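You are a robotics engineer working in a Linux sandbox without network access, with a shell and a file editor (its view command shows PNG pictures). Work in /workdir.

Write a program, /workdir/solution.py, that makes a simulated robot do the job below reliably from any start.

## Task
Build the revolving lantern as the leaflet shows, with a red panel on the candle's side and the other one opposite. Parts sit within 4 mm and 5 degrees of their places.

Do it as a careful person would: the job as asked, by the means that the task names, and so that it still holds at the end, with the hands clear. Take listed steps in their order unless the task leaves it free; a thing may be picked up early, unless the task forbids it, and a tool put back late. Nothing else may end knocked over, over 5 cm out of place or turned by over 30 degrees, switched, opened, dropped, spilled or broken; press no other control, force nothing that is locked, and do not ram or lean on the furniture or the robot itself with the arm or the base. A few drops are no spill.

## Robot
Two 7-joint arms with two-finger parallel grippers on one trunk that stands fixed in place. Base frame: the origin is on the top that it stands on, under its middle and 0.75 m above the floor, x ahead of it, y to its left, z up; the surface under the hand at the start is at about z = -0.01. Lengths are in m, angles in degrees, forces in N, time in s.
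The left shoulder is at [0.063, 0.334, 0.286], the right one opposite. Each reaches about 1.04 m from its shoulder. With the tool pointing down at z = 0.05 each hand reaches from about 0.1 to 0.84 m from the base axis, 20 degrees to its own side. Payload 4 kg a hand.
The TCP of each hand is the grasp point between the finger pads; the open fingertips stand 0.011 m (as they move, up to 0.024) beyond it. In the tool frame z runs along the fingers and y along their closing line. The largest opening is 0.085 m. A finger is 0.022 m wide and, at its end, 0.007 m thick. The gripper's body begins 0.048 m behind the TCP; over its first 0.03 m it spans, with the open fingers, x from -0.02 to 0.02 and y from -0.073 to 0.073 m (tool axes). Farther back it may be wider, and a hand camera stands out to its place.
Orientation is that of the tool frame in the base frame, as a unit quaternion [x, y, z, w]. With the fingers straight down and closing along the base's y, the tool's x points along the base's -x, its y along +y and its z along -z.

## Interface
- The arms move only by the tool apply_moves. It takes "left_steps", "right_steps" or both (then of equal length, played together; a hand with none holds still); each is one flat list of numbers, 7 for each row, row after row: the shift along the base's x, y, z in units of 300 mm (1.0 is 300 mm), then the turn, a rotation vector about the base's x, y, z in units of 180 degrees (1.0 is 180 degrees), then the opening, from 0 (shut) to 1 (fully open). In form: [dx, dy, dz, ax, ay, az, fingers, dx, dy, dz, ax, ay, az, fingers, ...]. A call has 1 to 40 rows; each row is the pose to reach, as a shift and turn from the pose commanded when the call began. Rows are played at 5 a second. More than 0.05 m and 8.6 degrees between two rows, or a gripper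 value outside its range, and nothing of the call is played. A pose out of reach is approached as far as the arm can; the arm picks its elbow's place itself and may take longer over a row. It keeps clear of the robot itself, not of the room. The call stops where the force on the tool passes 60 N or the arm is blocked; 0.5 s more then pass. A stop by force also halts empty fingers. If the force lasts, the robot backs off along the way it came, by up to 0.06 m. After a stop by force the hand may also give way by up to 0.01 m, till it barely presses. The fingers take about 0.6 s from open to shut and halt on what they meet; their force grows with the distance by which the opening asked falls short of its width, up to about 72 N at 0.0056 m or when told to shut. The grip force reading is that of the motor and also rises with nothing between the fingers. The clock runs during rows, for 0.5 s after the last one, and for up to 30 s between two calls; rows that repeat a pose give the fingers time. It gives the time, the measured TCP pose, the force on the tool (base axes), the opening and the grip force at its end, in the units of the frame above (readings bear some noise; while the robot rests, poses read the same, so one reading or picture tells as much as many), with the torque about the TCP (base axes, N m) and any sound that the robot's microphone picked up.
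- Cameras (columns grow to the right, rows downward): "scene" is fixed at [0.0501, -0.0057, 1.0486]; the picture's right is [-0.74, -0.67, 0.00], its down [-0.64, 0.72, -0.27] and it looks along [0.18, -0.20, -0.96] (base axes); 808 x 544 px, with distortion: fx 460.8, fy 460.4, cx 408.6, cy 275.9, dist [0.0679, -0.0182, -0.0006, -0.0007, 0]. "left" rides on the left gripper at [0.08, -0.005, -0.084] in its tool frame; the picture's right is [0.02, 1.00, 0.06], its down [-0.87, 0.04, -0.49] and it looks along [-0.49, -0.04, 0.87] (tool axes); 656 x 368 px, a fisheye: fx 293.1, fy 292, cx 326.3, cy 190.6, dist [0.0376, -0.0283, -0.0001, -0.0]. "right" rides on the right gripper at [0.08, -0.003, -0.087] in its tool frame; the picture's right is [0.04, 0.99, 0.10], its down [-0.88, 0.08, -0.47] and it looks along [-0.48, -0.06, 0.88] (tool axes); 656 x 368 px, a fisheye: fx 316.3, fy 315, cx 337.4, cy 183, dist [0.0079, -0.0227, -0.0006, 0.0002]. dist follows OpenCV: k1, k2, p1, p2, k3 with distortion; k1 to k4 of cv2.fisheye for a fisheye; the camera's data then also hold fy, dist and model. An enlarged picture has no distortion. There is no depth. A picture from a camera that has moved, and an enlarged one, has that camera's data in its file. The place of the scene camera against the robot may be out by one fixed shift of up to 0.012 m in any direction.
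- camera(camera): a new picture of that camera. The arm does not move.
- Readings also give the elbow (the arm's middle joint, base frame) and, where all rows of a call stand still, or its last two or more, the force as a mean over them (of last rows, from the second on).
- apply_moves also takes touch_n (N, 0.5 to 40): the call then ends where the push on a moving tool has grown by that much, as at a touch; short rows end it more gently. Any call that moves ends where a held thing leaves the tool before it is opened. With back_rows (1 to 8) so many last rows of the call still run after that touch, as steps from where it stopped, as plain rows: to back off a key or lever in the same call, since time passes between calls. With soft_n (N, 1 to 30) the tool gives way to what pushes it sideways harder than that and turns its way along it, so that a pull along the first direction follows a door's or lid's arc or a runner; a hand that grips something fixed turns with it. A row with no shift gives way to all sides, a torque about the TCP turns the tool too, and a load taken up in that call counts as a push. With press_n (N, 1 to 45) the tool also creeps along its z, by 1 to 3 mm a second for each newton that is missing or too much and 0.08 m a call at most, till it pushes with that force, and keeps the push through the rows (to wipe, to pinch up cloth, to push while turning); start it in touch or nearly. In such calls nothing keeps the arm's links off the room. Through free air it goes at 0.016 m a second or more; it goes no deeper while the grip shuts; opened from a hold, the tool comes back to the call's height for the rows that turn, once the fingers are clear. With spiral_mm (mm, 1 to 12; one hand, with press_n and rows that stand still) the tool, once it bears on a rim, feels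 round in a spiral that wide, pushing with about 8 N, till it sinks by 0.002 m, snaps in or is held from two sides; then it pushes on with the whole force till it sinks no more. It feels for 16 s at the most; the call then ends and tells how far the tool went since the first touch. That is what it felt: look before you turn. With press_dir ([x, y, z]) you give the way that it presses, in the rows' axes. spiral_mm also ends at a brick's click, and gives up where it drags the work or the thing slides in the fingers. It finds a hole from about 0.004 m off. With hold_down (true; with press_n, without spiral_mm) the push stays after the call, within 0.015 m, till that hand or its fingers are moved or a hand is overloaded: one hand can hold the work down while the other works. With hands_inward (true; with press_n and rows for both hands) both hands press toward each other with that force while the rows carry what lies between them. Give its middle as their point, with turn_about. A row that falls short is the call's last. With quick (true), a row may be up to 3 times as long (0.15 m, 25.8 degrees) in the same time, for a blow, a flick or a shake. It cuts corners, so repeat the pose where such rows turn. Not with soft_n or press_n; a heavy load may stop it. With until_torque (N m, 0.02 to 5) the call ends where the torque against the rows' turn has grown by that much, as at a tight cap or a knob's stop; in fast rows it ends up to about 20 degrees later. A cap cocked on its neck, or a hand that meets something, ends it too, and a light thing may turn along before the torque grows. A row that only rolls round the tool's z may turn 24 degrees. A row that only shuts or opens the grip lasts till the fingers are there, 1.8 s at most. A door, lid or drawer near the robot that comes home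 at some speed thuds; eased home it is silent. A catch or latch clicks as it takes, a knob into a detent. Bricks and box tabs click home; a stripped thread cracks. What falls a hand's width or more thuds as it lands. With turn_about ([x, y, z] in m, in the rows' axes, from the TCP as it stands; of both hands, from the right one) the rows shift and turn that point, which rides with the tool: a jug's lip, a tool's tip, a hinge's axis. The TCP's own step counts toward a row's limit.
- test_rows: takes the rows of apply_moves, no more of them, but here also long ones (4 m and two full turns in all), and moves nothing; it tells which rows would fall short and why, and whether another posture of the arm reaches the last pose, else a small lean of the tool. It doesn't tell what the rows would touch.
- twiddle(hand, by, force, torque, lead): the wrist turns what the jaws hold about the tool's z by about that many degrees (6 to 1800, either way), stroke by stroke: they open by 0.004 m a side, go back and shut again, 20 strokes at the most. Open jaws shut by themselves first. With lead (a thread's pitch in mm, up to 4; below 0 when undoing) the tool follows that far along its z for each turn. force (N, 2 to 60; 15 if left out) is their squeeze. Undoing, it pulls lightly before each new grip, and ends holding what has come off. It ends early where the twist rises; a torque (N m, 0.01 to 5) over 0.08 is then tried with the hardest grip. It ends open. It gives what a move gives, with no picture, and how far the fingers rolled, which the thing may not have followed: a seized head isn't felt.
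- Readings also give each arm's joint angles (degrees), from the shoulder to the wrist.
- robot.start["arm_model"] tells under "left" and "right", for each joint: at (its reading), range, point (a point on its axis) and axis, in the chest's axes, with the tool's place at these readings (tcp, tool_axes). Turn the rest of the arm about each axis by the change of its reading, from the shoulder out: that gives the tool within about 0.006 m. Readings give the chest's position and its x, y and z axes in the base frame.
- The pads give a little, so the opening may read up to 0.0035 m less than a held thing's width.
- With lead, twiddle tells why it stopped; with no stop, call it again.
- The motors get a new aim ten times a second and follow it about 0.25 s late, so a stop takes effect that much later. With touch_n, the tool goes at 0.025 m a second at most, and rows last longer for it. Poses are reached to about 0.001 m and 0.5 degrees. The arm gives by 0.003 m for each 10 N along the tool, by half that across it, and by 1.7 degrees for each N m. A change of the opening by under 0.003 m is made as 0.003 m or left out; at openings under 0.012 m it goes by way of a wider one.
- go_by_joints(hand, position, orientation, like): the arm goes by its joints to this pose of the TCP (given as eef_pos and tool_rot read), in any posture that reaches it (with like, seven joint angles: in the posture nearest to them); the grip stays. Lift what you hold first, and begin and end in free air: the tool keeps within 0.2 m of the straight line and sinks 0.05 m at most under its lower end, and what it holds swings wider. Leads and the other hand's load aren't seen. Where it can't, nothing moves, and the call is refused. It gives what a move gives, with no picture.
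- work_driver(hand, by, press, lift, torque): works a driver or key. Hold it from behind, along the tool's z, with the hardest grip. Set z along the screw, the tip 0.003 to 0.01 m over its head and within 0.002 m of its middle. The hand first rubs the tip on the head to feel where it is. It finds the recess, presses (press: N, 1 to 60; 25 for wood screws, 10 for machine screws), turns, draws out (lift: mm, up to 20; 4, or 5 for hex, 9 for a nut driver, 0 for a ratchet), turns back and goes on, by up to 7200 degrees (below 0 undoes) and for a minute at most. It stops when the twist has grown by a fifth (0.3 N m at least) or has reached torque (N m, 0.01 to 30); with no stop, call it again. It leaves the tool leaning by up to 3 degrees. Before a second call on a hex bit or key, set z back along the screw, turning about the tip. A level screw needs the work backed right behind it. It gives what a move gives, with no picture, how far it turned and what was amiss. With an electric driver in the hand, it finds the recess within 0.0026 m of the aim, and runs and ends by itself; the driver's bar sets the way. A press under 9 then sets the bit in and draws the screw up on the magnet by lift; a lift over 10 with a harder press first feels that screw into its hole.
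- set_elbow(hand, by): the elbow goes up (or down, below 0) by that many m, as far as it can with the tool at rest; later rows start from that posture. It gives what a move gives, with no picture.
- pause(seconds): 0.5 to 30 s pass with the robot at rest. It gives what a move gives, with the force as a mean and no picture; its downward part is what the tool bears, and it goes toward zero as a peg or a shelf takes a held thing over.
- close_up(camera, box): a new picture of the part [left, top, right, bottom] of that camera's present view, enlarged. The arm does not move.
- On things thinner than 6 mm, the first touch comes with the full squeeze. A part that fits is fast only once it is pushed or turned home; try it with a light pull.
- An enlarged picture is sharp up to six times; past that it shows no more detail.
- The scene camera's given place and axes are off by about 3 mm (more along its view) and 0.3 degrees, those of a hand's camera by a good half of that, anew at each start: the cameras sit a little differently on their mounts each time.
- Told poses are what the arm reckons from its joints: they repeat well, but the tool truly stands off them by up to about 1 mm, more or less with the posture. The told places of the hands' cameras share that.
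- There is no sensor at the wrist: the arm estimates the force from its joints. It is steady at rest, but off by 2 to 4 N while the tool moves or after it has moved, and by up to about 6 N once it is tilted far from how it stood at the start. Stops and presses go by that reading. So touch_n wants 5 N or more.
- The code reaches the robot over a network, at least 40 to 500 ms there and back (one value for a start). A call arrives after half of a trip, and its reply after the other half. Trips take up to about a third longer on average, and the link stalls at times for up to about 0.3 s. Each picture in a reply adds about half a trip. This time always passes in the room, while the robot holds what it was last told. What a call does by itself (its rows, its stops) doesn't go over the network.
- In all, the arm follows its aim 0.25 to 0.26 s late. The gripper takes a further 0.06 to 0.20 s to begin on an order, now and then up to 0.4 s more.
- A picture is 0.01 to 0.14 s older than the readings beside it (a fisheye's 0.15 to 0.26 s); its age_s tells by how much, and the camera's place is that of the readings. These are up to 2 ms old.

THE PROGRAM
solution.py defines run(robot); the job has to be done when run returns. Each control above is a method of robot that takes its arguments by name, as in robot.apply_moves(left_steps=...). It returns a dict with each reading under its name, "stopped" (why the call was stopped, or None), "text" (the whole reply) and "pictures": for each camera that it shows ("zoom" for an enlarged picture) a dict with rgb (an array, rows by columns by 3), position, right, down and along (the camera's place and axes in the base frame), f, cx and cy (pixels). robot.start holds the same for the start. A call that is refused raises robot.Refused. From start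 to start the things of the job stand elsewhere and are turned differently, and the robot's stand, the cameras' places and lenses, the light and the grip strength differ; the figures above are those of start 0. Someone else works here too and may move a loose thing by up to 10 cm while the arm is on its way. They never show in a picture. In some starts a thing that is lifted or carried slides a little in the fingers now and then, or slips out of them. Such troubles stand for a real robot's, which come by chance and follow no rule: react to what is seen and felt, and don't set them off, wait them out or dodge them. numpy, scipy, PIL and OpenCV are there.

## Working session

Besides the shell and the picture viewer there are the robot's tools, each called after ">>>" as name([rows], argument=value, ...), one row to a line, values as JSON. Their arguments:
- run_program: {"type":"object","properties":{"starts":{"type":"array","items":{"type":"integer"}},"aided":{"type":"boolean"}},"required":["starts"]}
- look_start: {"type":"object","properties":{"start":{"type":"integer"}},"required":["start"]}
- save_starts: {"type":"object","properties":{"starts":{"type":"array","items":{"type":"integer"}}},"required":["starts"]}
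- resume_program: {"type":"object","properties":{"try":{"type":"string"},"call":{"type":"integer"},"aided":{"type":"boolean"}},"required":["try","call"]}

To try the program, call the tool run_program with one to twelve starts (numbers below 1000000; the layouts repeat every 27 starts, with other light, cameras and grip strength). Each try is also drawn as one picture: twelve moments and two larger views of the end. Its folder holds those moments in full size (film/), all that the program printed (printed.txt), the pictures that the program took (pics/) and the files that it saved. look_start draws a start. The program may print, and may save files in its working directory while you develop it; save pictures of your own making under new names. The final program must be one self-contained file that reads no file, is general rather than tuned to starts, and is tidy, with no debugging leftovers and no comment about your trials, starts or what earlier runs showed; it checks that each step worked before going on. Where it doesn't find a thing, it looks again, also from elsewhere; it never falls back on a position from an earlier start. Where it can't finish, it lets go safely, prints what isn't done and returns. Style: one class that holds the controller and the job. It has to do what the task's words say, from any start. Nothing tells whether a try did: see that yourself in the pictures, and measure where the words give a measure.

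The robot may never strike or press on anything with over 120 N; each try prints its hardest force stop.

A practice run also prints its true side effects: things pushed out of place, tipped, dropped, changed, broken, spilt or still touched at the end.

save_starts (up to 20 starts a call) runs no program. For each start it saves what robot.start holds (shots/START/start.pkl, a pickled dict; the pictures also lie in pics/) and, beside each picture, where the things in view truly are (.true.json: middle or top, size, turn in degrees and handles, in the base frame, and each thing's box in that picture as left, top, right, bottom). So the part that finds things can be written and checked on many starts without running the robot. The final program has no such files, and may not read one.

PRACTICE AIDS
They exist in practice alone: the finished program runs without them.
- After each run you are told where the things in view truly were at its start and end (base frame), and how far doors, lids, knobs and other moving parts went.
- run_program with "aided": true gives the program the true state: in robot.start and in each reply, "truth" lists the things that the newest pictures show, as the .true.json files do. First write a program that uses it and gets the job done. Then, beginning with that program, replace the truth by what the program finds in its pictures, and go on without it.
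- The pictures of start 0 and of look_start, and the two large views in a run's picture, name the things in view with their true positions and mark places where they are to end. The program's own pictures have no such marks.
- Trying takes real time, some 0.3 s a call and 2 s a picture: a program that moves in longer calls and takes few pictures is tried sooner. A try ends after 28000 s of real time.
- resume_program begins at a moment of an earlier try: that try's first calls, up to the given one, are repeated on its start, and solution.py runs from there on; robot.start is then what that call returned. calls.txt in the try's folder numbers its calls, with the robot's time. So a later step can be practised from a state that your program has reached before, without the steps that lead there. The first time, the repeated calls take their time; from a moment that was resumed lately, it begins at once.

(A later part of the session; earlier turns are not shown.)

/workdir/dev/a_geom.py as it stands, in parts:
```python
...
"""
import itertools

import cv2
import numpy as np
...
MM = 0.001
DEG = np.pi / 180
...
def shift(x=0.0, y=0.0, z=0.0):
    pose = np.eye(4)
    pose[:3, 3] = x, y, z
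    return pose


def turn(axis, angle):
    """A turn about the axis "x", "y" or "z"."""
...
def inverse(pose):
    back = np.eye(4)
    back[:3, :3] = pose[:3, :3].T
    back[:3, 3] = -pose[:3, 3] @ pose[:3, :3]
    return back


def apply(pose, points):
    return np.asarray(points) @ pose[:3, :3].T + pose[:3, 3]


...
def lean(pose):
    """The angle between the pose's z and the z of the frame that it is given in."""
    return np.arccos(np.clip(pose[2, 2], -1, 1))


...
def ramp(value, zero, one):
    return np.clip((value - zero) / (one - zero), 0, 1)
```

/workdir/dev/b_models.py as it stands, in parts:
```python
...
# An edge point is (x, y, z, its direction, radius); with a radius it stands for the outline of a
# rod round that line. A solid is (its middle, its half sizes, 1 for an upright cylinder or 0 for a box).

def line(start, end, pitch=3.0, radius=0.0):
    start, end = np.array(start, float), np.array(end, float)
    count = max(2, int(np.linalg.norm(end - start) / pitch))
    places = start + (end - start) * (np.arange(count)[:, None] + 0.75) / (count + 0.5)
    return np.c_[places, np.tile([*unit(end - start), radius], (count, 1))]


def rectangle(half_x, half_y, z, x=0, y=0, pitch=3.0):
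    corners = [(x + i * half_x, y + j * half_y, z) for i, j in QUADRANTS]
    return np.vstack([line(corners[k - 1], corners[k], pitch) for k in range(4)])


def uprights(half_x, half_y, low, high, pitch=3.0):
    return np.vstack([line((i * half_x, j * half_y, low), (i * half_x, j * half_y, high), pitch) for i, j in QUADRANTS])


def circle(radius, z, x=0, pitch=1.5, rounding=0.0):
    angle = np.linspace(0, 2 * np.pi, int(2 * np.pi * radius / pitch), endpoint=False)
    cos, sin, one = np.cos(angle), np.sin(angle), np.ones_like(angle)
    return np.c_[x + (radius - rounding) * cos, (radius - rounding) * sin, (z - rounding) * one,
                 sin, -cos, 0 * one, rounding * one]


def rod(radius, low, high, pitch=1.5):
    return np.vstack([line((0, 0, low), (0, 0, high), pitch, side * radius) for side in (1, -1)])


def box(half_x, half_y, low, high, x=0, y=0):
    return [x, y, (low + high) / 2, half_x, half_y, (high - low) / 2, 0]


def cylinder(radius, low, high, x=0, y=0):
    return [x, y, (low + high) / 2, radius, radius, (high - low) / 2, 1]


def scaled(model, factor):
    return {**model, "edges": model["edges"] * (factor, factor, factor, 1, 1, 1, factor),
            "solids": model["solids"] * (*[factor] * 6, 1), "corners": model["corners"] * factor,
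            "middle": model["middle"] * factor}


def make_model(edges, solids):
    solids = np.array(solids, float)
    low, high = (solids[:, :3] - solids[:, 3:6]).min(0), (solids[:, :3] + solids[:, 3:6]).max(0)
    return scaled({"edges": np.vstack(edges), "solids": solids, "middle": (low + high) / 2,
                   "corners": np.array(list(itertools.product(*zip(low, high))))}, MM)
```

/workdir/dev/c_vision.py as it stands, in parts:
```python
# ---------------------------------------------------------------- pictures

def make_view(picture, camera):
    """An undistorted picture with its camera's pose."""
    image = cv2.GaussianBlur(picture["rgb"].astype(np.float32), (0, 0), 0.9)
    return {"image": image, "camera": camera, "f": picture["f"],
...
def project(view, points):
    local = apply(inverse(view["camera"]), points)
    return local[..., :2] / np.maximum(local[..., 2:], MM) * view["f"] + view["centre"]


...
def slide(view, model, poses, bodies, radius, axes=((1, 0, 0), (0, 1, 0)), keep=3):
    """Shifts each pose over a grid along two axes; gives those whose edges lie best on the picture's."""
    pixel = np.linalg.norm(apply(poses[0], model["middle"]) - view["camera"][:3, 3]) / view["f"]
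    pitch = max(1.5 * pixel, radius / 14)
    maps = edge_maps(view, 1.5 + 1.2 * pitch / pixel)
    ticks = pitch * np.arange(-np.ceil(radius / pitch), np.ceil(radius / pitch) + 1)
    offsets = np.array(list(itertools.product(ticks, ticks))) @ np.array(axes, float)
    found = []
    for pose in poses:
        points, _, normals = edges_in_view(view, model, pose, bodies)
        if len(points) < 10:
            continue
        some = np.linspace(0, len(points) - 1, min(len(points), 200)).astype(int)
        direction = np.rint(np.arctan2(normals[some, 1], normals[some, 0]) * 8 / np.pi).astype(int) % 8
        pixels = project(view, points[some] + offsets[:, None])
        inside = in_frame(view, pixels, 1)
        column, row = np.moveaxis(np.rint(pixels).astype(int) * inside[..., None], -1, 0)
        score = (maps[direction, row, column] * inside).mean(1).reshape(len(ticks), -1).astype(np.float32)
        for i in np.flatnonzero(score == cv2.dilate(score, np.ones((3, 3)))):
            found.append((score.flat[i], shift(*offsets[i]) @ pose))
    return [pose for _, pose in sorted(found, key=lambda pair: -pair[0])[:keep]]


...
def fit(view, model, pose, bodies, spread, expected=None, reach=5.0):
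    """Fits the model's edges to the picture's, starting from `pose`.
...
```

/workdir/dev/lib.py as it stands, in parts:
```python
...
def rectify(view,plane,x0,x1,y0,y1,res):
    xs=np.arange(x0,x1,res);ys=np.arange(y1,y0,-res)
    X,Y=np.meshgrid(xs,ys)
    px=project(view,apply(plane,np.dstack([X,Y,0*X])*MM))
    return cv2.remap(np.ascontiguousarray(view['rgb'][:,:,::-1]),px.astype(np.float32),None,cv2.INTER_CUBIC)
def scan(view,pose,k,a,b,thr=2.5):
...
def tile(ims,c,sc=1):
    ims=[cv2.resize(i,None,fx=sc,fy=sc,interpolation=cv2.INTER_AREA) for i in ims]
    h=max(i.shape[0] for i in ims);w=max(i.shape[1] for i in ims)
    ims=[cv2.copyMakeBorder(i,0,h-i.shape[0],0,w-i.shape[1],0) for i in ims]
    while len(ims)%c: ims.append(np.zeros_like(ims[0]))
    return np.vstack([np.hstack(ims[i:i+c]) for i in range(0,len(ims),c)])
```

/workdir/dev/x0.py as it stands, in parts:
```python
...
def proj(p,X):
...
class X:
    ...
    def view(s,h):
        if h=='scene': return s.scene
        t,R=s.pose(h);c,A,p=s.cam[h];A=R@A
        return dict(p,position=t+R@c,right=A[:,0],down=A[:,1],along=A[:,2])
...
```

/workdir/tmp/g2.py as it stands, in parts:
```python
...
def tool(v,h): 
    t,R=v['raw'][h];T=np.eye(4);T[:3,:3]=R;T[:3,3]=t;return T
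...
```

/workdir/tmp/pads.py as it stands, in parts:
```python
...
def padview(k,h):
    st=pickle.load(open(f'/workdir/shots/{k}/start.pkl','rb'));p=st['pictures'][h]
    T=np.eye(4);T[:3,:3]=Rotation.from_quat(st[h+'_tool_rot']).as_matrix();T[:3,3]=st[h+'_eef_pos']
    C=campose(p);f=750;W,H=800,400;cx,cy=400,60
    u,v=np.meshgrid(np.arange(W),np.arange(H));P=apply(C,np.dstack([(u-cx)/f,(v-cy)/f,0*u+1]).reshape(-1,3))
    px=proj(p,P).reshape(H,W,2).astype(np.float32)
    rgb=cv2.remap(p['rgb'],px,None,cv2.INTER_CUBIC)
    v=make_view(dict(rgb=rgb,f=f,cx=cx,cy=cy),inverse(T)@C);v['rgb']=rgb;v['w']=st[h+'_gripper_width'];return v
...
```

View /workdir/tmp/a.png

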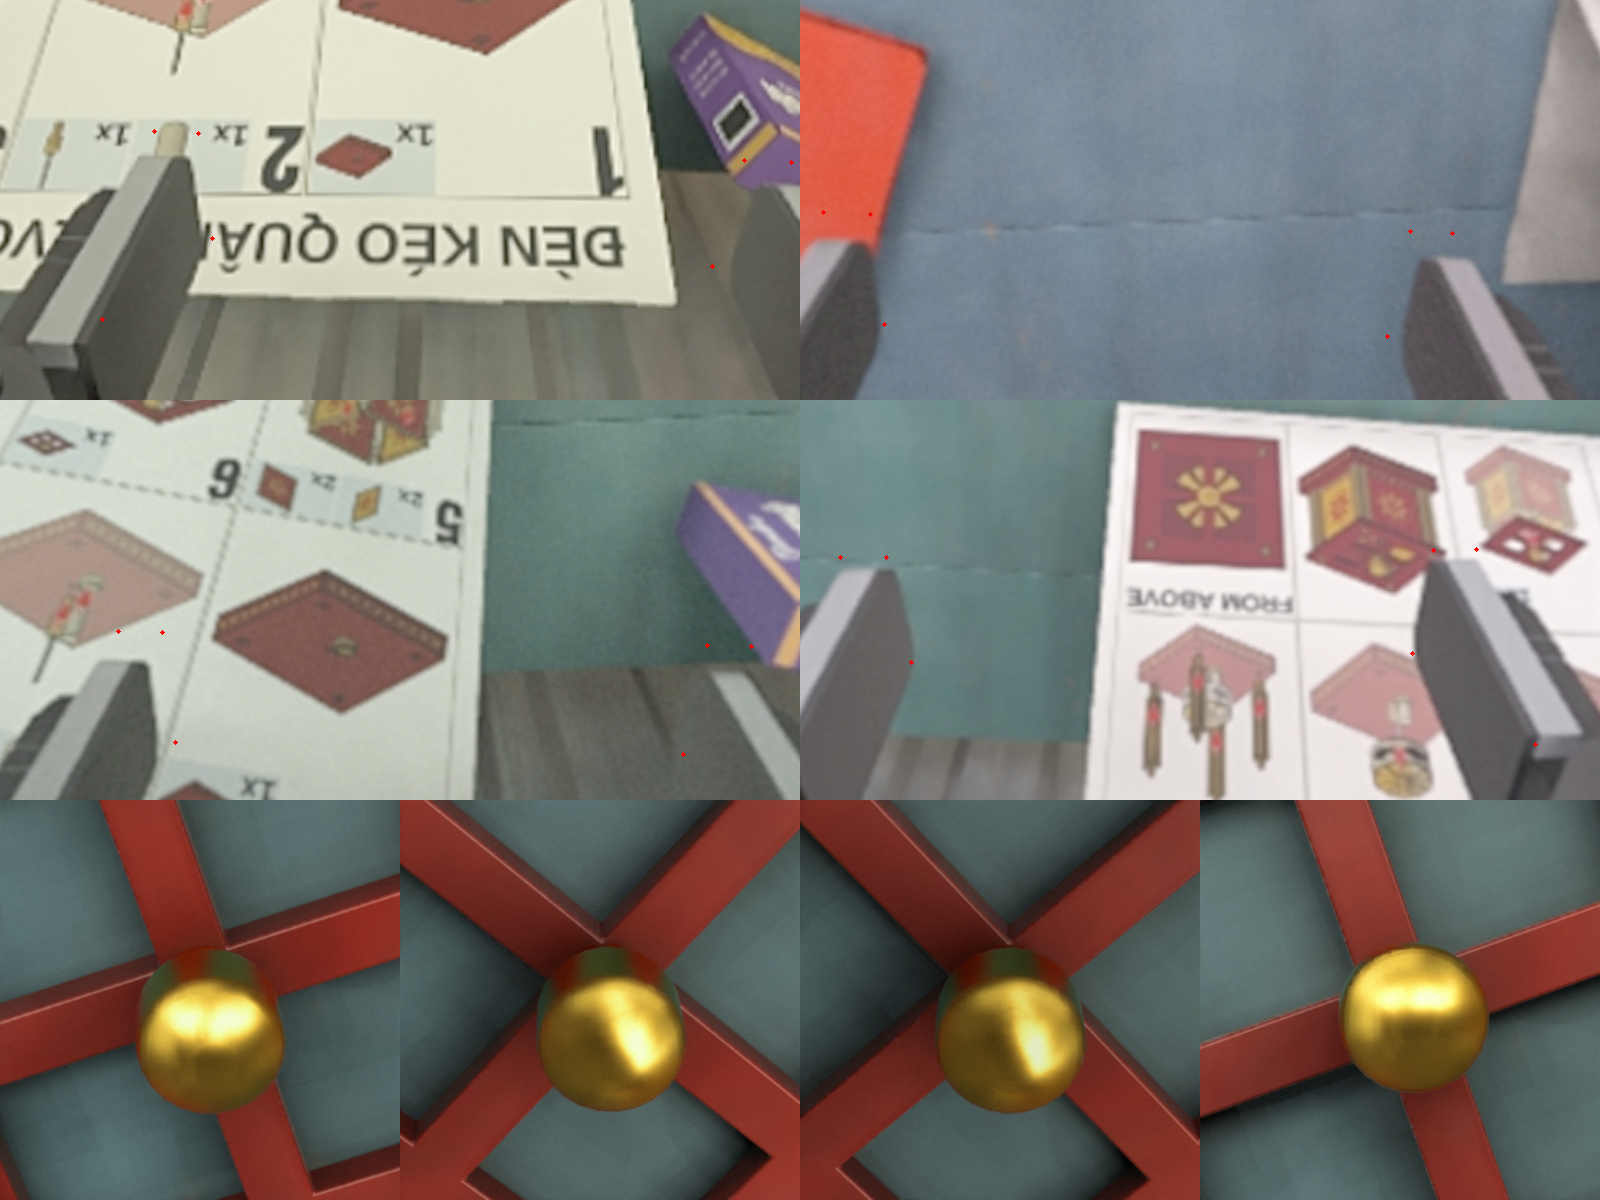

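```bash
cd /workdir && sed -i 's/f=750;W,H=800,400;cx,cy=400,60/f=600;W,H=1000,460;cx,cy=500,30/' tmp/pads.py && cat > tmp/pads2.py <<'E'
__name__='x';exec(open('/workdir/tmp/pads.py').read())
def groups(a=43.9,b=50.1,back=-26.5,tip=11,rho=6,inner=42.65):
    G={}
    G['a']=[line((11,s*a,-24),(11,s*a,3),1.5) for s in(1,-1)]
    G['b']=[line((11,s*b,-24),(11,s*b,3),1.5) for s in(1,-1)]
    G['back']=[line((11,s*45,back),(11,s*49.5,back),0.5) for s in(1,-1)]
    G['front']=[line((11,s*44,rho),(11,s*49,rho),0.5) for s in(1,-1)]
    G['tip']=[line((-5,s*inner,tip),(5,s*inner,tip),1) for s in(1,-1)]
    return G
G=groups()
M=make_model(sum(G.values(),[]),[box(1,1,-60,-58)])
V=[padview(k,h) for k in range(14) for h in HANDS];res=[];acc=0
for v in V:
    c=slide(v,M,[shift(*(d*np.array([-.7,0,.7]))) for d in(-0.003,0,0.003)],[],0.004,axes=((0.7,0,0.7),(0,1,0)),keep=3)
    P,_,sh=max((fit(v,M,p,[],[.002]*3+[0]*4,np.eye(4)) for p in c),key=lambda r:r[2])
    res.append(P[:3,3]*1000);print(P[:3,3]*1000,round(sh,2),v['w'],'|',scan(v,P,1,(11,40,-8),(11,54,-8)),'|',scan(v,P,1,(11,47,-31),(11,47,11)),'|',scan(v,P,1,(0,40,11),(0,46,11)))
    acc=acc+rectify(v,P@shift(0.011)@turn('y',np.pi/2)@turn('z',np.pi/2),-65,65,-40,20,0.1).astype(float)
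print(np.mean(res,0),np.std(res,0))
cv2.imwrite('/workdir/tmp/a.png',(acc/len(V)*1.6).clip(0,255).astype(np.uint8))
E
python3 tmp/pads2.py
```

```text
[ 0.968  0.91  -3.385] 0.58 0.0853 | 42.29(3) 44.01(24) 48.98(29) 52.83(6) | -29.54(8) -28.98(7) -27.35(20) 7.35(14) | 
[-0.911 -2.561 -1.182] 0.62 0.0853 | 42.24(5) 43.88(24) 49.00(28) 52.68(40) | -26.67(30) 7.10(8) | 42.63(17)
[-1.022 -2.331 -0.567] 0.46 0.0851 | 44.85(24) 50.11(24) 53.54(8) | -28.39(23) -22.45(3) 5.68(17) | 42.69(3) 44.17(49)
[-1.904  1.331 -1.708] 0.46 0.0851 | 42.93(3) 44.62(23) 50.18(22) | -30.23(3) -27.65(11) -26.50(18) 8.51(11) | 42.62(9)
[-1.639 -2.097 -1.456] 0.54 0.0851 | 43.85(22) 49.07(20) 52.63(3) | -26.42(19) 7.83(10) 10.16(4) | 
[-3.866  0.582 -0.381] 0.48 0.0851 | 43.30(4) 44.84(26) 50.15(27) 53.79(39) | -28.17(6) -25.43(22) 9.14(3) | 42.45(30)
[-1.969 -1.846  0.999] 0.55 0.0852 | 43.92(21) 49.10(24) 52.50(7) | -26.63(26) 8.07(13) 10.17(29) | 42.70(43)
[ 2.304  3.85  -2.28 ] 0.56 0.0852 | 43.88(21) 47.29(4) 50.98(4) 51.71(3) 53.84(16) | -27.42(18) -25.44(3) -24.41(5) -23.59(4) -22.94(3) -22.26(4) -21.26(8) -18.98(9) -16.57(3) -15.32(9) -14.07(21) -10.58(3) -3.47(12) -0.98(11) 1.78(3) 3.03(14) 5.01(10) 6.65(8) 8.50(7) | 44.98(3)
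[-0.42  -2.477  0.272] 0.47 0.0853 | 43.96(24) 49.08(20) 52.64(9) | -28.17(29) 6.19(10) | 43.32(7)
[-0.558 -0.842 -1.29 ] 0.51 0.0853 | 42.35(3) 43.95(27) 49.15(26) 53.14(45) | -28.94(4) -26.96(25) 6.04(4) 7.53(22) | 42.68(59) 43.76(3)
[-0.421 -1.148 -4.77 ] 0.51 0.0853 | 42.50(3) 43.89(21) 49.11(18) | -30.84(3) -29.21(3) -26.57(25) -18.67(3) 7.73(10) | 42.48(7)
[-2.156  0.292  1.85 ] 0.43 0.0853 | 43.10(4) 44.85(27) 50.10(26) 53.78(34) | -27.95(3) -25.27(27) 9.61(10) | 42.56(57)
[-0.949 -1.033 -1.384] 0.56 0.0851 | 42.45(3) 43.95(28) 48.95(29) 52.82(14) | -30.43(3) -28.42(31) 6.05(14) | 43.36(8)
[-2.588  0.798 -1.761] 0.59 0.0851 | 43.88(5) 45.49(33) 50.67(29) 53.80(38) | -29.02(16) -28.35(16) -27.38(4) -26.37(9) -25.27(21) -19.16(3) 9.86(14) | 40.34(4) 42.68(81) 43.85(4)
[ 2.306 -0.57  -1.713] 0.71 0.0853 | 43.89(26) 48.99(31) 52.92(10) | -28.44(5) -26.55(29) 7.52(13) | 42.47(7)
[-2.216 -0.35   2.196] 0.55 0.0853 | 43.86(4) 45.37(30) 50.58(33) 53.39(3) 53.87(6) | -30.44(8) -29.68(15) -27.76(4) -26.49(31) 8.26(17) | 40.79(16) 41.63(18) 43.74(75) 44.79(5)
[-1.284 -1.26  -1.771] 0.43 0.0853 | 43.03(3) 44.71(21) 50.15(19) 53.81(17) | -29.19(3) -26.58(20) 8.68(12) | 43.05(11)
[-1.343 -0.938 -1.455] 0.55 0.0853 | 43.99(19) 49.08(19) 52.39(33) | -26.69(23) 8.00(6) 10.03(5) 10.76(3) | 42.66(46)
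[ 0.457 -2.744 -0.443] 0.65 0.085 | 43.94(27) 48.97(24) 53.08(7) | -26.50(32) 7.71(12) | 42.41(5)
[-1.569 -1.26  -2.313] 0.59 0.085 | 42.24(7) 43.91(27) 48.93(28) 51.38(3) 52.50(54) | -26.52(32) 7.34(4) 10.59(3) | 40.20(3) 41.22(3) 42.44(42) 43.51(3)
[-0.423 -2.398 -1.04 ] 0.57 0.0853 | 42.37(4) 43.91(23) 49.01(22) 52.84(6) | -26.43(24) 7.86(9) | 42.49(12)
[-2.693 -0.526  1.427] 0.55 0.0853 | 43.77(6) 45.55(31) 50.66(33) 53.35(3) 53.87(12) | -28.96(13) -28.18(20) -26.28(3) -24.97(28) 9.93(9) | 42.53(5)
[-2.601 -2.568  0.58 ] 0.7 0.0851 | 42.51(4) 43.90(28) 48.93(31) 52.70(59) 53.75(3) | -30.71(3) -30.05(3) -28.57(10) -27.48(3) -26.62(32) 5.52(3) 7.52(13) 10.67(17) | 41.59(7) 42.36(88) 43.64(3)
[-1.508  0.825  2.777] 0.59 0.0851 | 42.30(4) 43.82(34) 48.99(38) 52.69(6) | -27.50(37) -26.53(3) 6.97(15) | 42.54(14)
[-1.306 -1.175  0.022] 0.49 0.0853 | 43.89(29) 49.15(25) 52.58(10) | -30.44(6) -28.74(27) 6.01(9) | 40.87(13) 41.85(13) 43.44(56)
[ 2.083  2.548 -2.445] 0.51 0.0853 | 43.96(26) 47.76(7) | -26.86(3) -24.77(3) -14.71(4) -13.88(3) -11.05(7) -10.22(5) -4.47(4) | 44.40(4) 45.81(21)
[-0.359  1.297 -1.386] 0.47 0.0853 | 42.08(3) 43.92(21) 49.02(19) 52.39(20) | -26.34(22) 7.97(11) | 40.20(3) 42.05(50) 43.37(3)
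[0.098 0.788 0.227] 0.53 0.0853 | 42.41(4) 43.88(22) 48.98(24) 52.65(40) | -28.79(3) -27.07(23) 6.94(4) | 40.86(6) 42.77(45) 44.39(3)
[-0.91  -0.532 -0.799] [1.488 1.638 1.661]
```

View /workdir/tmp/a.png

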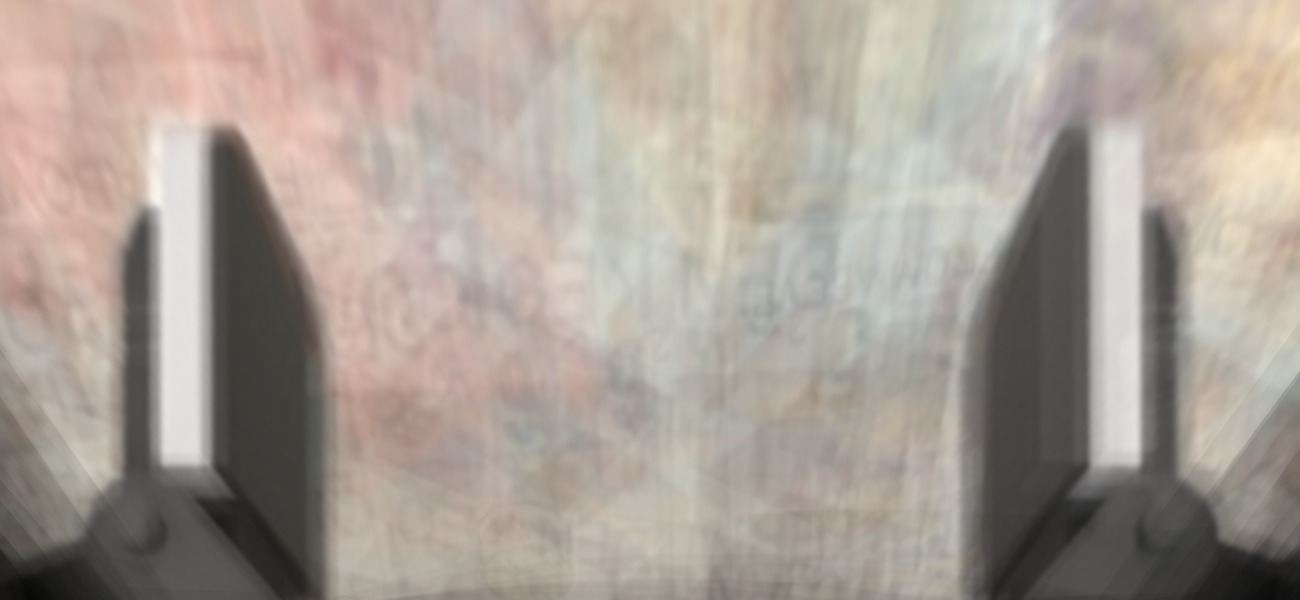

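```bash
cd /workdir && cat > tmp/pads2.py <<'E'
__name__='x';exec(open('/workdir/tmp/pads.py').read())
V=[padview(k,h) for k in range(14) for h in HANDS]
for a,back in((44.2,-26.5),(44.3,-26.4),(44.0,-26.2)):
    M=make_model([line((11,s*y,-24),(11,s*y,4),1.5) for s in(1,-1) for y in(a,a+5.1)]+[line((11,s*(a+.8),z),(11,s*(a+4.3),z),0.3) for s in(1,-1) for z in(back,back+34.1)],[box(1,1,-60,-58)])
    res=[]
    for v in V:
        c=slide(v,M,[shift(*(d*np.array([-.7,0,.7]))) for d in(-0.003,0,0.003)],[],0.005,axes=((0.7,0,0.7),(0,1,0)),keep=3)
        P,_,sh=max((fit(v,M,p,[],[.002]*3+[0]*4,np.eye(4)) for p in c),key=lambda r:r[2])
        res.append([*P[:3,3]*1000,sh])
    print(np.mean(res,0),np.std(res,0))
print(np.round(np.array(res).reshape(14,8),2))
E
python3 tmp/pads2.py
```

```text
[-1.029 -0.725 -0.959  0.858] [1.057 1.319 2.045 0.1  ]
[-1.125 -0.723 -0.868  0.846] [1.078 1.301 1.85  0.094]
[-0.694 -0.786 -1.37   0.871] [0.96  1.257 1.873 0.099]
[[ 0.43 -0.41 -3.97  0.62 -1.03 -2.57 -1.39  0.97]
 [-0.39 -1.85 -3.28  0.9   0.05  0.92 -3.57  0.98]
 [-1.76 -2.08 -1.55  0.97 -2.53  0.59 -0.72  0.88]
 [-2.07 -1.82  0.8   0.92 -0.5   0.87  0.37  0.84]
 [-0.54 -2.47 -1.59  0.88  0.06 -1.29 -3.91  0.71]
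 [-0.41 -1.12 -5.06  0.95 -0.77  0.29  1.7   0.8 ]
 [-1.11 -1.03 -4.59  0.72 -0.89  0.9  -2.25  0.99]
 [ 2.18 -0.58 -1.92  0.98 -1.14  0.48  2.44  0.68]
 [ 0.01 -1.22 -3.01  0.9  -1.4  -0.96 -1.72  0.87]
 [ 0.28 -2.75 -0.6   0.98 -1.7  -1.25 -2.63  0.98]
 [-0.49 -2.37 -1.16  0.91 -0.88 -0.22  0.69  0.89]
 [-2.75 -2.58  0.44  0.93 -0.18  0.76  0.17  0.89]
 [-0.63 -1.75 -0.83  0.73 -0.77 -0.6   0.02  0.84]
 [-0.48  1.32 -1.33  0.89 -0.04  0.78  0.07  0.79]]
```

```bash
cd /workdir && df -h . | tail -1 && du -sh runs && cat > tmp/mast.py <<'E'
exec(open('/workdir/dev/lib.py').read())
exec(open('/workdir/dev/x0.py').read())
ims=[]
for k in (1,2,5,10,12,13):
    st=pickle.load(open(f'/workdir/shots/{k}/start.pkl','rb'));p=st['pictures']['scene'];im=np.ascontiguousarray(p['rgb'][:,:,::-1]);print(k,p['position'])
    for (x,y,r,zs) in((0,0,0.05,(0,0.1,0.2)),(0,0,0.02,(0.3,0.4,0.5,0.6,0.7)),(0.06,0.33,0.05,(0,0.15,0.3)),(0.06,-0.33,0.05,(0,0.15,0.3))):
        for z in zs:
            a=np.linspace(0,6.28,30);cv2.polylines(im,[np.rint(proj(p,np.c_[x+r*np.cos(a),y+r*np.sin(a),0*a+z])).astype(np.int32)],True,(0,255,255),1)
    ims.append(im)
cv2.imwrite('/workdir/tmp/a.png',tile(ims,3,0.7))
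E
python3 tmp/mast.py; ls runs/013_start4/pics | head -4; cat runs/013_start4/pics/*zoom*.json | head -c 700
```

```text
/dev/vda        252G  1.7G   80G   3% /
312M	runs
1 [-0.007 -0.107  1.063]
2 [ 0.051 -0.045  1.089]
5 [-0.127 -0.38   0.939]
10 [-0.107 -0.136  1.118]
12 [-0.127 -0.287  1.145]
13 [-0.084  0.079  1.111]
019_left.json
019_left.png
020_right.json
020_right.png
{"position": [0.3442, 0.0872, 0.0682], "right": [0.2735, -0.9619, 0.0051], "down": [-0.4601, -0.1262, 0.8789], "along": [-0.8447, -0.2427, -0.477], "f": 1622.4, "cx": -353.2, "cy": -167.2, "age_s": 0.237}{"position": [0.344, 0.0859, 0.0682], "right": [0.271, -0.9625, 0.0076], "down": [-0.46, -0.1226, 0.8794], "along": [-0.8455, -0.2418, -0.4761], "f": 1615.3, "cx": -340.8, "cy": -158.2, "age_s": 0.216}{"position": [0.344, 0.086, 0.0682], "right": [0.2708, -0.9626, 0.0071], "down": [-0.46, -0.1229, 0.8794], "along": [-0.8456, -0.2414, -0.4761], "f": 1597.7, "cx": -337.1, "cy": -153.6, "age_s": 0.215}{"position": [0.3439, 0.086, 0.0682], "right": [0.2708, -0.9626, 0.0069], "down": [-0.4597, -0
```

View /workdir/tmp/a.png

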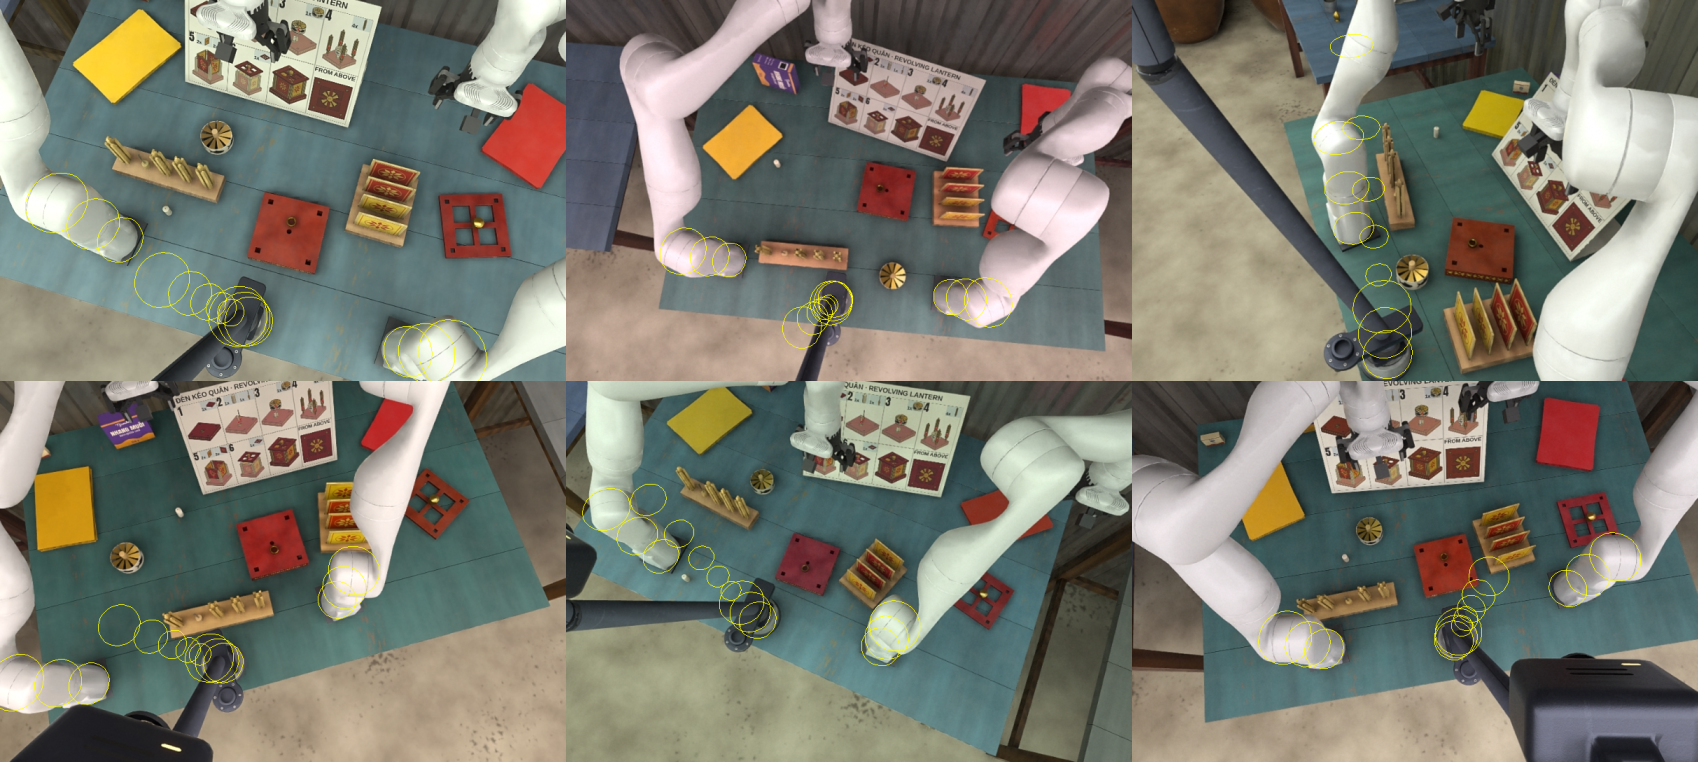

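```bash
cd /workdir && python3 - <<'E'
import re
s=open('dev/a_geom.py').read()
s=s.replace("import itertools\n","import itertools\nfrom types import SimpleNamespace\n")
open('dev/a_geom.py','w').write(s)
s=open('dev/b_models.py').read()
s=s[:s.index("def scaled(")]
s=s.replace("""1 for an upright cylinder or 0 for a box).
""","""1 for an upright cylinder or 0 for a box).
# A probe is (x, y, z, the colour to be seen there).

TABLE, RED, WARM, WHITE = range(4)
CORNER = 56.1       # the posts' places, from the middle of the base
CUP = 21            # the candle cup's place along the base's x
DECK = 28           # the height of the base and of the post rack

""")
s+='''def probes(colour, *edges):
    points = np.vstack(edges)[:, :3]
    return np.c_[points, np.full(len(points), colour)]


def scaled(model, factor):
    return {"edges": model["edges"] * (factor, factor, factor, 1, 1, 1, factor),
            "solids": model["solids"] * (*[factor] * 6, 1), "probes": model["probes"] * (factor, factor, factor, 1)}


def make_model(edges, solids, colours=()):
    return scaled({"edges": np.vstack(edges), "solids": np.array(solids, float).reshape(-1, 7),
                   "probes": np.vstack([np.zeros((0, 4)), *colours])}, MM)


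def joined(model, other, pose):
    """The model together with another one that stands on it, turned by whole right angles."""
    edges, solids = other["edges"].copy(), other["solids"].copy()
    edges[:, :3], edges[:, 3:6] = apply(pose, edges[:, :3]), edges[:, 3:6] @ pose[:3, :3].T
    solids[:, :3], solids[:, 3:6] = apply(pose, solids[:, :3]), solids[:, 3:6] @ np.abs(pose[:3, :3].T)
    return {**model, "edges": np.vstack([model["edges"], edges]), "solids": np.vstack([model["solids"], solids])}


def bounds(model):
    """The eight corners of the box round a model."""
    middles, halves = model["solids"][:, :3], model["solids"][:, 3:6]
    return np.array(list(itertools.product(*zip((middles - halves).min(0), (middles + halves).max(0)))))


MODELS = {
    "base": make_model(
        [rectangle(75, 75, DECK), rectangle(75, 75, 0, pitch=8), circle(5.5, DECK),
         circle(10.4, DECK + 10, CUP), circle(7.45, DECK + 8.7, CUP),
         *(rectangle(5.8, 5.8, DECK, i * CORNER, j * CORNER, 2.5) for i, j in QUADRANTS)],
        [box(75, 75, 0, DECK), cylinder(10.4, DECK, DECK + 8.7, CUP)],
        [probes(RED, rectangle(68, 68, DECK, pitch=30), rectangle(36, 36, DECK, pitch=24)),
         probes(TABLE, rectangle(92, 92, DECK / 2, pitch=36))]),
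    "post rack": make_model(
        [rectangle(125, 30, DECK, pitch=2), rectangle(125, 30, 0, pitch=6)],
        [box(125, 30, 0, DECK)],
        [probes(WARM, rectangle(118, 23, DECK, pitch=22)), probes(TABLE, rectangle(140, 45, DECK / 2, pitch=28))]),
    "panel rack": make_model(
        [rectangle(65, 80, 24, pitch=2), rectangle(65, 80, 0, pitch=6)],
        [box(65, 80, 0, 24)],
        [probes(WARM, rectangle(59, 73, 24, pitch=22)), probes(TABLE, rectangle(80, 95, 12, pitch=28))]),
    "candle": make_model(
        [rod(7, 1, 26, 1), circle(7, 0, pitch=1), circle(7, 28, pitch=1)],
        [cylinder(7, 0, 28), cylinder(0.7, 28, 32)],
        [probes(WHITE, circle(3, 8, pitch=4), circle(3, 22, pitch=4)), probes(TABLE, circle(24, 14, pitch=12))]),
    "spindle": make_model(
        [rod(8, 1, 18, 1), circle(8, 0, pitch=1), circle(8, 22, pitch=1, rounding=3), rod(2, 24, 64, 2),
         rod(5, -19, -1, 2)],
        [cylinder(5, -22, 0), cylinder(8, 0, 19), cylinder(5, 19, 22), cylinder(2, 22, 70)]),
    "drum": make_model(
        [circle(36, 0, pitch=2), circle(36, 32, pitch=3), rod(36, 2, 30, 3), rod(7, 37, 50, 1),
         circle(7, 54, pitch=1, rounding=3)],
        [cylinder(36, 0, 32), cylinder(7, 32, 51), cylinder(4, 51, 54)],
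        [probes(WARM, circle(28, 33, pitch=10), circle(16, 33, pitch=10)), probes(TABLE, circle(54, 16, pitch=18))]),
    "post": make_model(
        [uprights(9, 9, 0, 110, 5), uprights(9, 2.4, 0, 104, 8), uprights(2.4, 9, 0, 104, 8),
         uprights(4, 4, 111, 119, 2), uprights(5.5, 5.5, -19, 0, 2), rectangle(2, 2, 125, pitch=1.2),
         *(line((9 * i, 9 * j, z), (x * i, y * j, z), 1.1)
           for i, j in QUADRANTS for x, y in ((9, 4.4), (4.4, 9)) for z in (0, 110))],
        [box(5.5, 5.5, -22, 0), box(9, 9, 0, 110), box(4, 4, 110, 119), box(2, 2, 119, 125)]),
    "panel": make_model(
        [rectangle(51, 1.8, 108), rectangle(51, 1.8, 0), uprights(51, 1.8, 0, 108),
         *(line((x, -1.2, z), (x, 1.2, z), 0.3) for x in (-51, 51) for z in (0, 108)),
         *(line((45 * i, 1.8 * j, 102), (x * i, 1.8 * j, z), 6) for i, j in QUADRANTS for x, z in ((0, 102), (45, 6)))],
        [box(51, 1.8, 0, 108)]),
    "crown": make_model(
        [rectangle(72, 72, 8), rectangle(72, 72, 0, pitch=6),
         *(rectangle(20, 20, 8, 26 * i, 26 * j, 4) for i, j in QUADRANTS),
         *(rectangle(5, 5, 8, i * CORNER, j * CORNER, 2.5) for i, j in QUADRANTS)],
        [*(box(72, half, 0, 8, y=at) for half, at in ((13, -59), (6, 0), (13, 59))),
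         *(box(half, 72, 0, 8, x=at) for half, at in ((13, -59), (6, 0), (13, 59))), cylinder(11, 8, 40)],
        [probes(RED, rectangle(59, 59, 8, pitch=20)),
         probes(TABLE, rectangle(84, 84, 4, pitch=40), *(rectangle(8, 8, 4, 28 * i, 28 * j, 16) for i, j in QUADRANTS))]),
}

# The light side faces of the fully open finger pads, in the tool frame.
PADS = make_model([*(line((11, side * y, -24), (11, side * y, 4), 1.5) for side in (1, -1) for y in (44, 49.1)),
                   *(line((11, side * 44.8, z), (11, side * 48.3, z), 0.3) for side in (1, -1) for z in (-26.5, 7.6))],
                  [box(11, 2.5, -26.5, 7.6, y=side * 46.55) for side in (1, -1)])

# How each kind of part is handled (mm): the width that is gripped, the height on the part down to
# which the pads reach, how far above its seat it first meets it, and in how many turns it looks the same.
HANDLING = {kind: SimpleNamespace(width=width * MM, pad_end=pad_end * MM, entry=entry * MM, symmetry=symmetry)
            for kind, (width, pad_end, entry, symmetry) in {
                "candle": (14, 13.5, 10, 24), "spindle": (4, 46, 22, 24), "drum": (14, 38.5, 40, 24),
                "post": (18, 86, 22, 4), "panel": (3.6, 84, 125, 2), "crown": (22, 13, 15, 4)}.items()}


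'''
open('dev/b_models.py','w').write(s)
s=open('dev/c_vision.py').read()
s=s.replace('apply(poses[0], model["middle"])','apply(poses[0], bounds(model).mean(0))')
s+='''def match(view, model, poses, bodies, spread, radius, axes=((1, 0, 0), (0, 1, 0))):
    """The best fit within `radius` of one of the poses; the first of them is the expected one."""
    starts = [poses[0], *slide(view, model, poses, bodies, radius, axes)]
    return max((fit(view, model, start, bodies, spread, poses[0]) for start in starts), key=lambda result: result[2])


def colour_maps(view):
    """How much each pixel looks like TABLE, RED, WARM and WHITE."""
    if "colours" not in view:
        red, green, blue = np.moveaxis(view["image"] + 3, -1, 0)
        cool = np.maximum(green, blue) / red
        table_red = np.median(red[cool >= min(1.12, np.median(cool))])
        white = ramp(red / table_red, 1.3, 1.7) * ramp(blue / red, 0.5, 0.65)
        view["colours"] = np.dstack([ramp(cool, 0.98, 1.12) * (1 - white), ramp(green / red, 0.72, 0.55),
                                     ramp(blue / red, 0.85, 0.7) * ramp(green / red, 0.4, 0.55), white])
    return view["colours"]


def colour_peaks(view, model, stances, keep=3, pitch=4 * MM):
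    """Shifts each stance over the work area; gives (score, pose) where the model's colours match best."""
    cells = np.dstack(np.meshgrid(*(np.arange(low, high, pitch) for low, high in WORK_AREA), [0.0], indexing="ij"))
    best, chosen, levels = np.zeros(cells.shape[:2], np.float32), np.zeros(cells.shape[:2], int), {}
    for index, stance in enumerate(stances):
        score = np.zeros_like(best)
        steps = np.rint(apply(stance, model["probes"][:, :3]) / pitch).astype(int)
        for (i, j, k), colour in zip(steps, model["probes"][:, 3].astype(int)):
            if k not in levels:
                pixels = project(view, cells + (0, 0, k * pitch)).astype(np.float32)
                levels[k] = cv2.split(cv2.remap(colour_maps(view), pixels, None, cv2.INTER_LINEAR, borderValue=(0.3,) * 4))
            score += np.roll(levels[k][colour], (-i, -j), (0, 1))
        chosen[score > best] = index
        best = np.maximum(best, score)
    peaks = []
    for _ in range(keep):
        cell = np.unravel_index(cv2.blur(best, (3, 3)).argmax(), best.shape)
        peaks.append((best[cell] / len(model["probes"]), shift(*cells[cell]) @ stances[chosen[cell]]))
        best[np.linalg.norm(cells - cells[cell], axis=2) < 0.025] = 0
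    return peaks


'''
s=s.replace('''# ---------------------------------------------------------------- pictures
''','''# ---------------------------------------------------------------- pictures

WORK_AREA = ((-0.2, 0.68), (-0.92, 0.8))

''')
open('dev/c_vision.py','w').write(s)
E
cat > dev/d_arm.py <<'E'
# ---------------------------------------------------------------- the arms

SIDES = {"left": 1, "right": -1}
SHOULDERS = {hand: np.array([0.06, 0.33 * side, 0.286]) for hand, side in SIDES.items()}
UPPER_ARM, FOREARM, WRIST = 0.4208, 0.3144, 0.3095
JOINT_SIGNS = {"left": np.array([-1, 1, 1, 1, 1, 1, 1]), "right": np.array([1, 1, -1, 1, -1, 1, -1])}
JOINT_RANGE = np.array([(-175, -126, -175, 12, -175, -117, -175), (175, 126, 175, 145, 175, 117, 175)]) * DEG
FULL_OPENING = 0.085
DOWN = turn("y", np.pi)
SIGHT_LINE = turn("y", -15 * DEG)       # in the tool frame, the middle of what the fingers leave free to see

# The arms' columns and the camera mast; and the back of the table, where the leaflet leans.
STAND = (make_model([np.zeros((0, 7))], [
    cylinder(66, 0, 330, 60, 330), cylinder(66, 0, 330, 60, -330), box(85, 52, 0, 135, -20),
    box(85, 30, 0, 300, -70), box(185, 35, 0, 1000, -220)])["solids"], np.eye(4))
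BACK = (make_model([np.zeros((0, 7))], [box(300, 900, 0, top, 300 + 400 + 0.7 * top) for top in range(60, 301, 40)])["solids"],
        np.eye(4))


def posture(hand, tool):
    """The joint angles for a tool pose, with the elbow straight up."""
    wrist = tool[:3, 3] - WRIST * tool[:3, 2] - SHOULDERS[hand]
    span = np.linalg.norm(wrist)
    bend = np.arccos(np.clip((span ** 2 - UPPER_ARM ** 2 - FOREARM ** 2) / (2 * UPPER_ARM * FOREARM), -1, 1))
    swing = np.arctan2(wrist[1], wrist[0])
    stoop = np.arccos(wrist[2] / span) - np.arctan2(FOREARM * np.sin(bend), UPPER_ARM + FOREARM * np.cos(bend))
    rest = (turn("z", swing) @ turn("y", stoop + bend)).T @ tool @ turn("z", np.pi)
    return np.array([swing, stoop, 0, bend, np.arctan2(rest[1, 2], rest[0, 2]), lean(rest),
                     np.arctan2(rest[2, 1], -rest[2, 0])])


def links(hand, joints):
    """The poses of elbow, wrist and tool for these joint angles."""
    turns = [turn(axis, angle) for axis, angle in zip("zyzyzyz", joints)]
    elbow = shift(*SHOULDERS[hand]) @ turns[0] @ turns[1] @ turns[2] @ shift(z=UPPER_ARM)
    wrist = elbow @ turns[3] @ shift(z=FOREARM)
    return elbow, wrist, wrist @ turns[4] @ turns[5] @ turns[6] @ turn("z", np.pi) @ shift(z=WRIST)


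def strain(hand, tool):
    """0 for a pose that the arm takes with ease, more near the ends of its joints, infinite out of reach."""
    joints = posture(hand, tool)
    margin = np.minimum(joints - JOINT_RANGE[0], JOINT_RANGE[1] - joints)
    return np.inf if margin.min() < 2.5 * DEG else (ramp(margin, np.array([40, 20, 20, 14, 40, 14, 40]) * DEG, 0) ** 2).sum()


def fingertips(opening):
    """How far the fingertips stand beyond the TCP."""
    return (24 - 13 * (opening / FULL_OPENING) ** 2.3) * MM


def finger_solids(opening):
    """What the fingers hide from the hand's camera, in the tool frame."""
    half, tip = opening / 2 / MM, fingertips(opening) / MM
    return make_model([np.zeros((0, 7))], [
        *(box(11.5, 4, tip - 38, tip, y=side * (half + 4)) for side in (1, -1)),
        *(box(8, 4, tip - 38, tip - 5, y=side * (half + 10)) for side in (1, -1)),
        *(box(19, 22, tip - 90, tip - 36, y=side * (half + 22)) for side in (1, -1))])["solids"]


def arm_balls(hand, tool, opening):
    """Balls (x, y, z, radius) that stand for the gripper and its arm."""
    half, tip = opening / 2 / MM, fingertips(opening) / MM
    finger = [(x, half + 4, tip - 3.5 - 7.5 * k, 4) for x in (-7.5, 0, 7.5) for k in range(5)]
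    finger += [(0, half + 7, tip - z, 6.5) for z in (14, 23, 32)] + [(0, 16, -64, 18), (60, 22, -156, 28)]
    finger += [(x, y, z, 12) for x in (-7, 7) for y, z in
               (*np.linspace((half + 10, tip - 46), (49 + 0.28 * half, -64), 4), (46, -82))]
    body = [(81, 0, -101, 23), (-45, 0, -104, 21), *((0, 0, -z, 44) for z in range(115, 320, 40))]
    balls = np.vstack([finger, np.array(finger) * (1, -1, 1, 1), body]) * MM
    elbow, wrist, _ = links(hand, posture(hand, tool))
    limbs = np.vstack([np.linspace(wrist[:3, 3], elbow[:3, 3], 7), np.linspace(elbow[:3, 3], SHOULDERS[hand], 9)[1:6]])
    return np.vstack([np.c_[apply(tool, balls[:, :3]), balls[:, 3]], np.c_[limbs, np.full(len(limbs), 0.058)]])


def clearance(balls, bodies):
    """The least distance between the balls and the bodies; below 0 where they overlap."""
    least = np.inf
    for solids, pose in bodies:
        away = np.abs(apply(inverse(pose), balls[:, :3])[:, None] - solids[:, :3])
        is_round = solids[:, 6] > 0
        away[:, is_round, 0], away[:, is_round, 1] = np.hypot(away[:, is_round, 0], away[:, is_round, 1]), 0
        away -= solids[:, 3:6]
        distance = np.linalg.norm(np.maximum(away, 0), axis=2) + np.minimum(away.max(2), 0)
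        least = min(least, (distance - balls[:, 3:]).min())
    return least


def gap(balls, others):
    return (np.linalg.norm(balls[:, None, :3] - others[:, :3], axis=2) - balls[:, 3:] - others[:, 3]).min()


def grip_pose(kind, size, yaw, tilt):
    """The tool's pose in a part's frame when it holds the part, leaning about the fingers' closing line."""
    handling, aside = HANDLING[kind], 10 * MM * np.sin(tilt)
    height = handling.pad_end * size + (11 * MM - abs(aside)) * abs(np.sin(tilt))
    return (shift(z=height) @ turn("z", yaw) @ DOWN @ turn("y", tilt)
            @ shift(aside, 0, -fingertips(handling.width * size)))


E
python3 - <<'E'
exec(open('/workdir/dev/lib.py').read())
for t in (0,30,-30):
    G=grip_pose('drum',1,0,t*DEG);tip=fingertips(0.014)
    print(t,apply(G,[(-.011,0,tip),(.011,0,tip),(0,0,0)])*1000, inverse(G)[:3,:3]@[0,0,-1])
for k,m in MODELS.items(): print(k,len(m['edges']),len(m['probes']))
T=shift(0.5432,-0.0315,0.3202)@DOWN
q=posture('left',T);print(q/DEG*JOINT_SIGNS['left'],links('left',q)[2])
E
```

```text
0 [[ 11.      0.     38.5  ]
 [-11.      0.     38.5  ]
 [ -0.      0.     62.295]] [0. 0. 1.]
30 [[  5.196   0.     38.5  ]
 [-13.856   0.     49.5  ]
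 [  7.567   0.     64.607]] [-0.5    0.     0.866]
-30 [[13.856  0.    49.5  ]
 [-5.196  0.    38.5  ]
 [-7.567  0.    64.607]] [0.5   0.    0.866]
base 433 48
post rack 412 50
panel rack 384 44
candle 136 20
spindle 192 0
drum 275 45
post 320 0
panel 412 0
crown 512 68
[ 36.802  43.877   0.     38.744   0.     97.379 143.198] [[-1.    -0.     0.     0.543]
 [-0.     1.     0.    -0.032]
 [-0.     0.    -1.     0.32 ]
 [ 0.     0.     0.     1.   ]]
```

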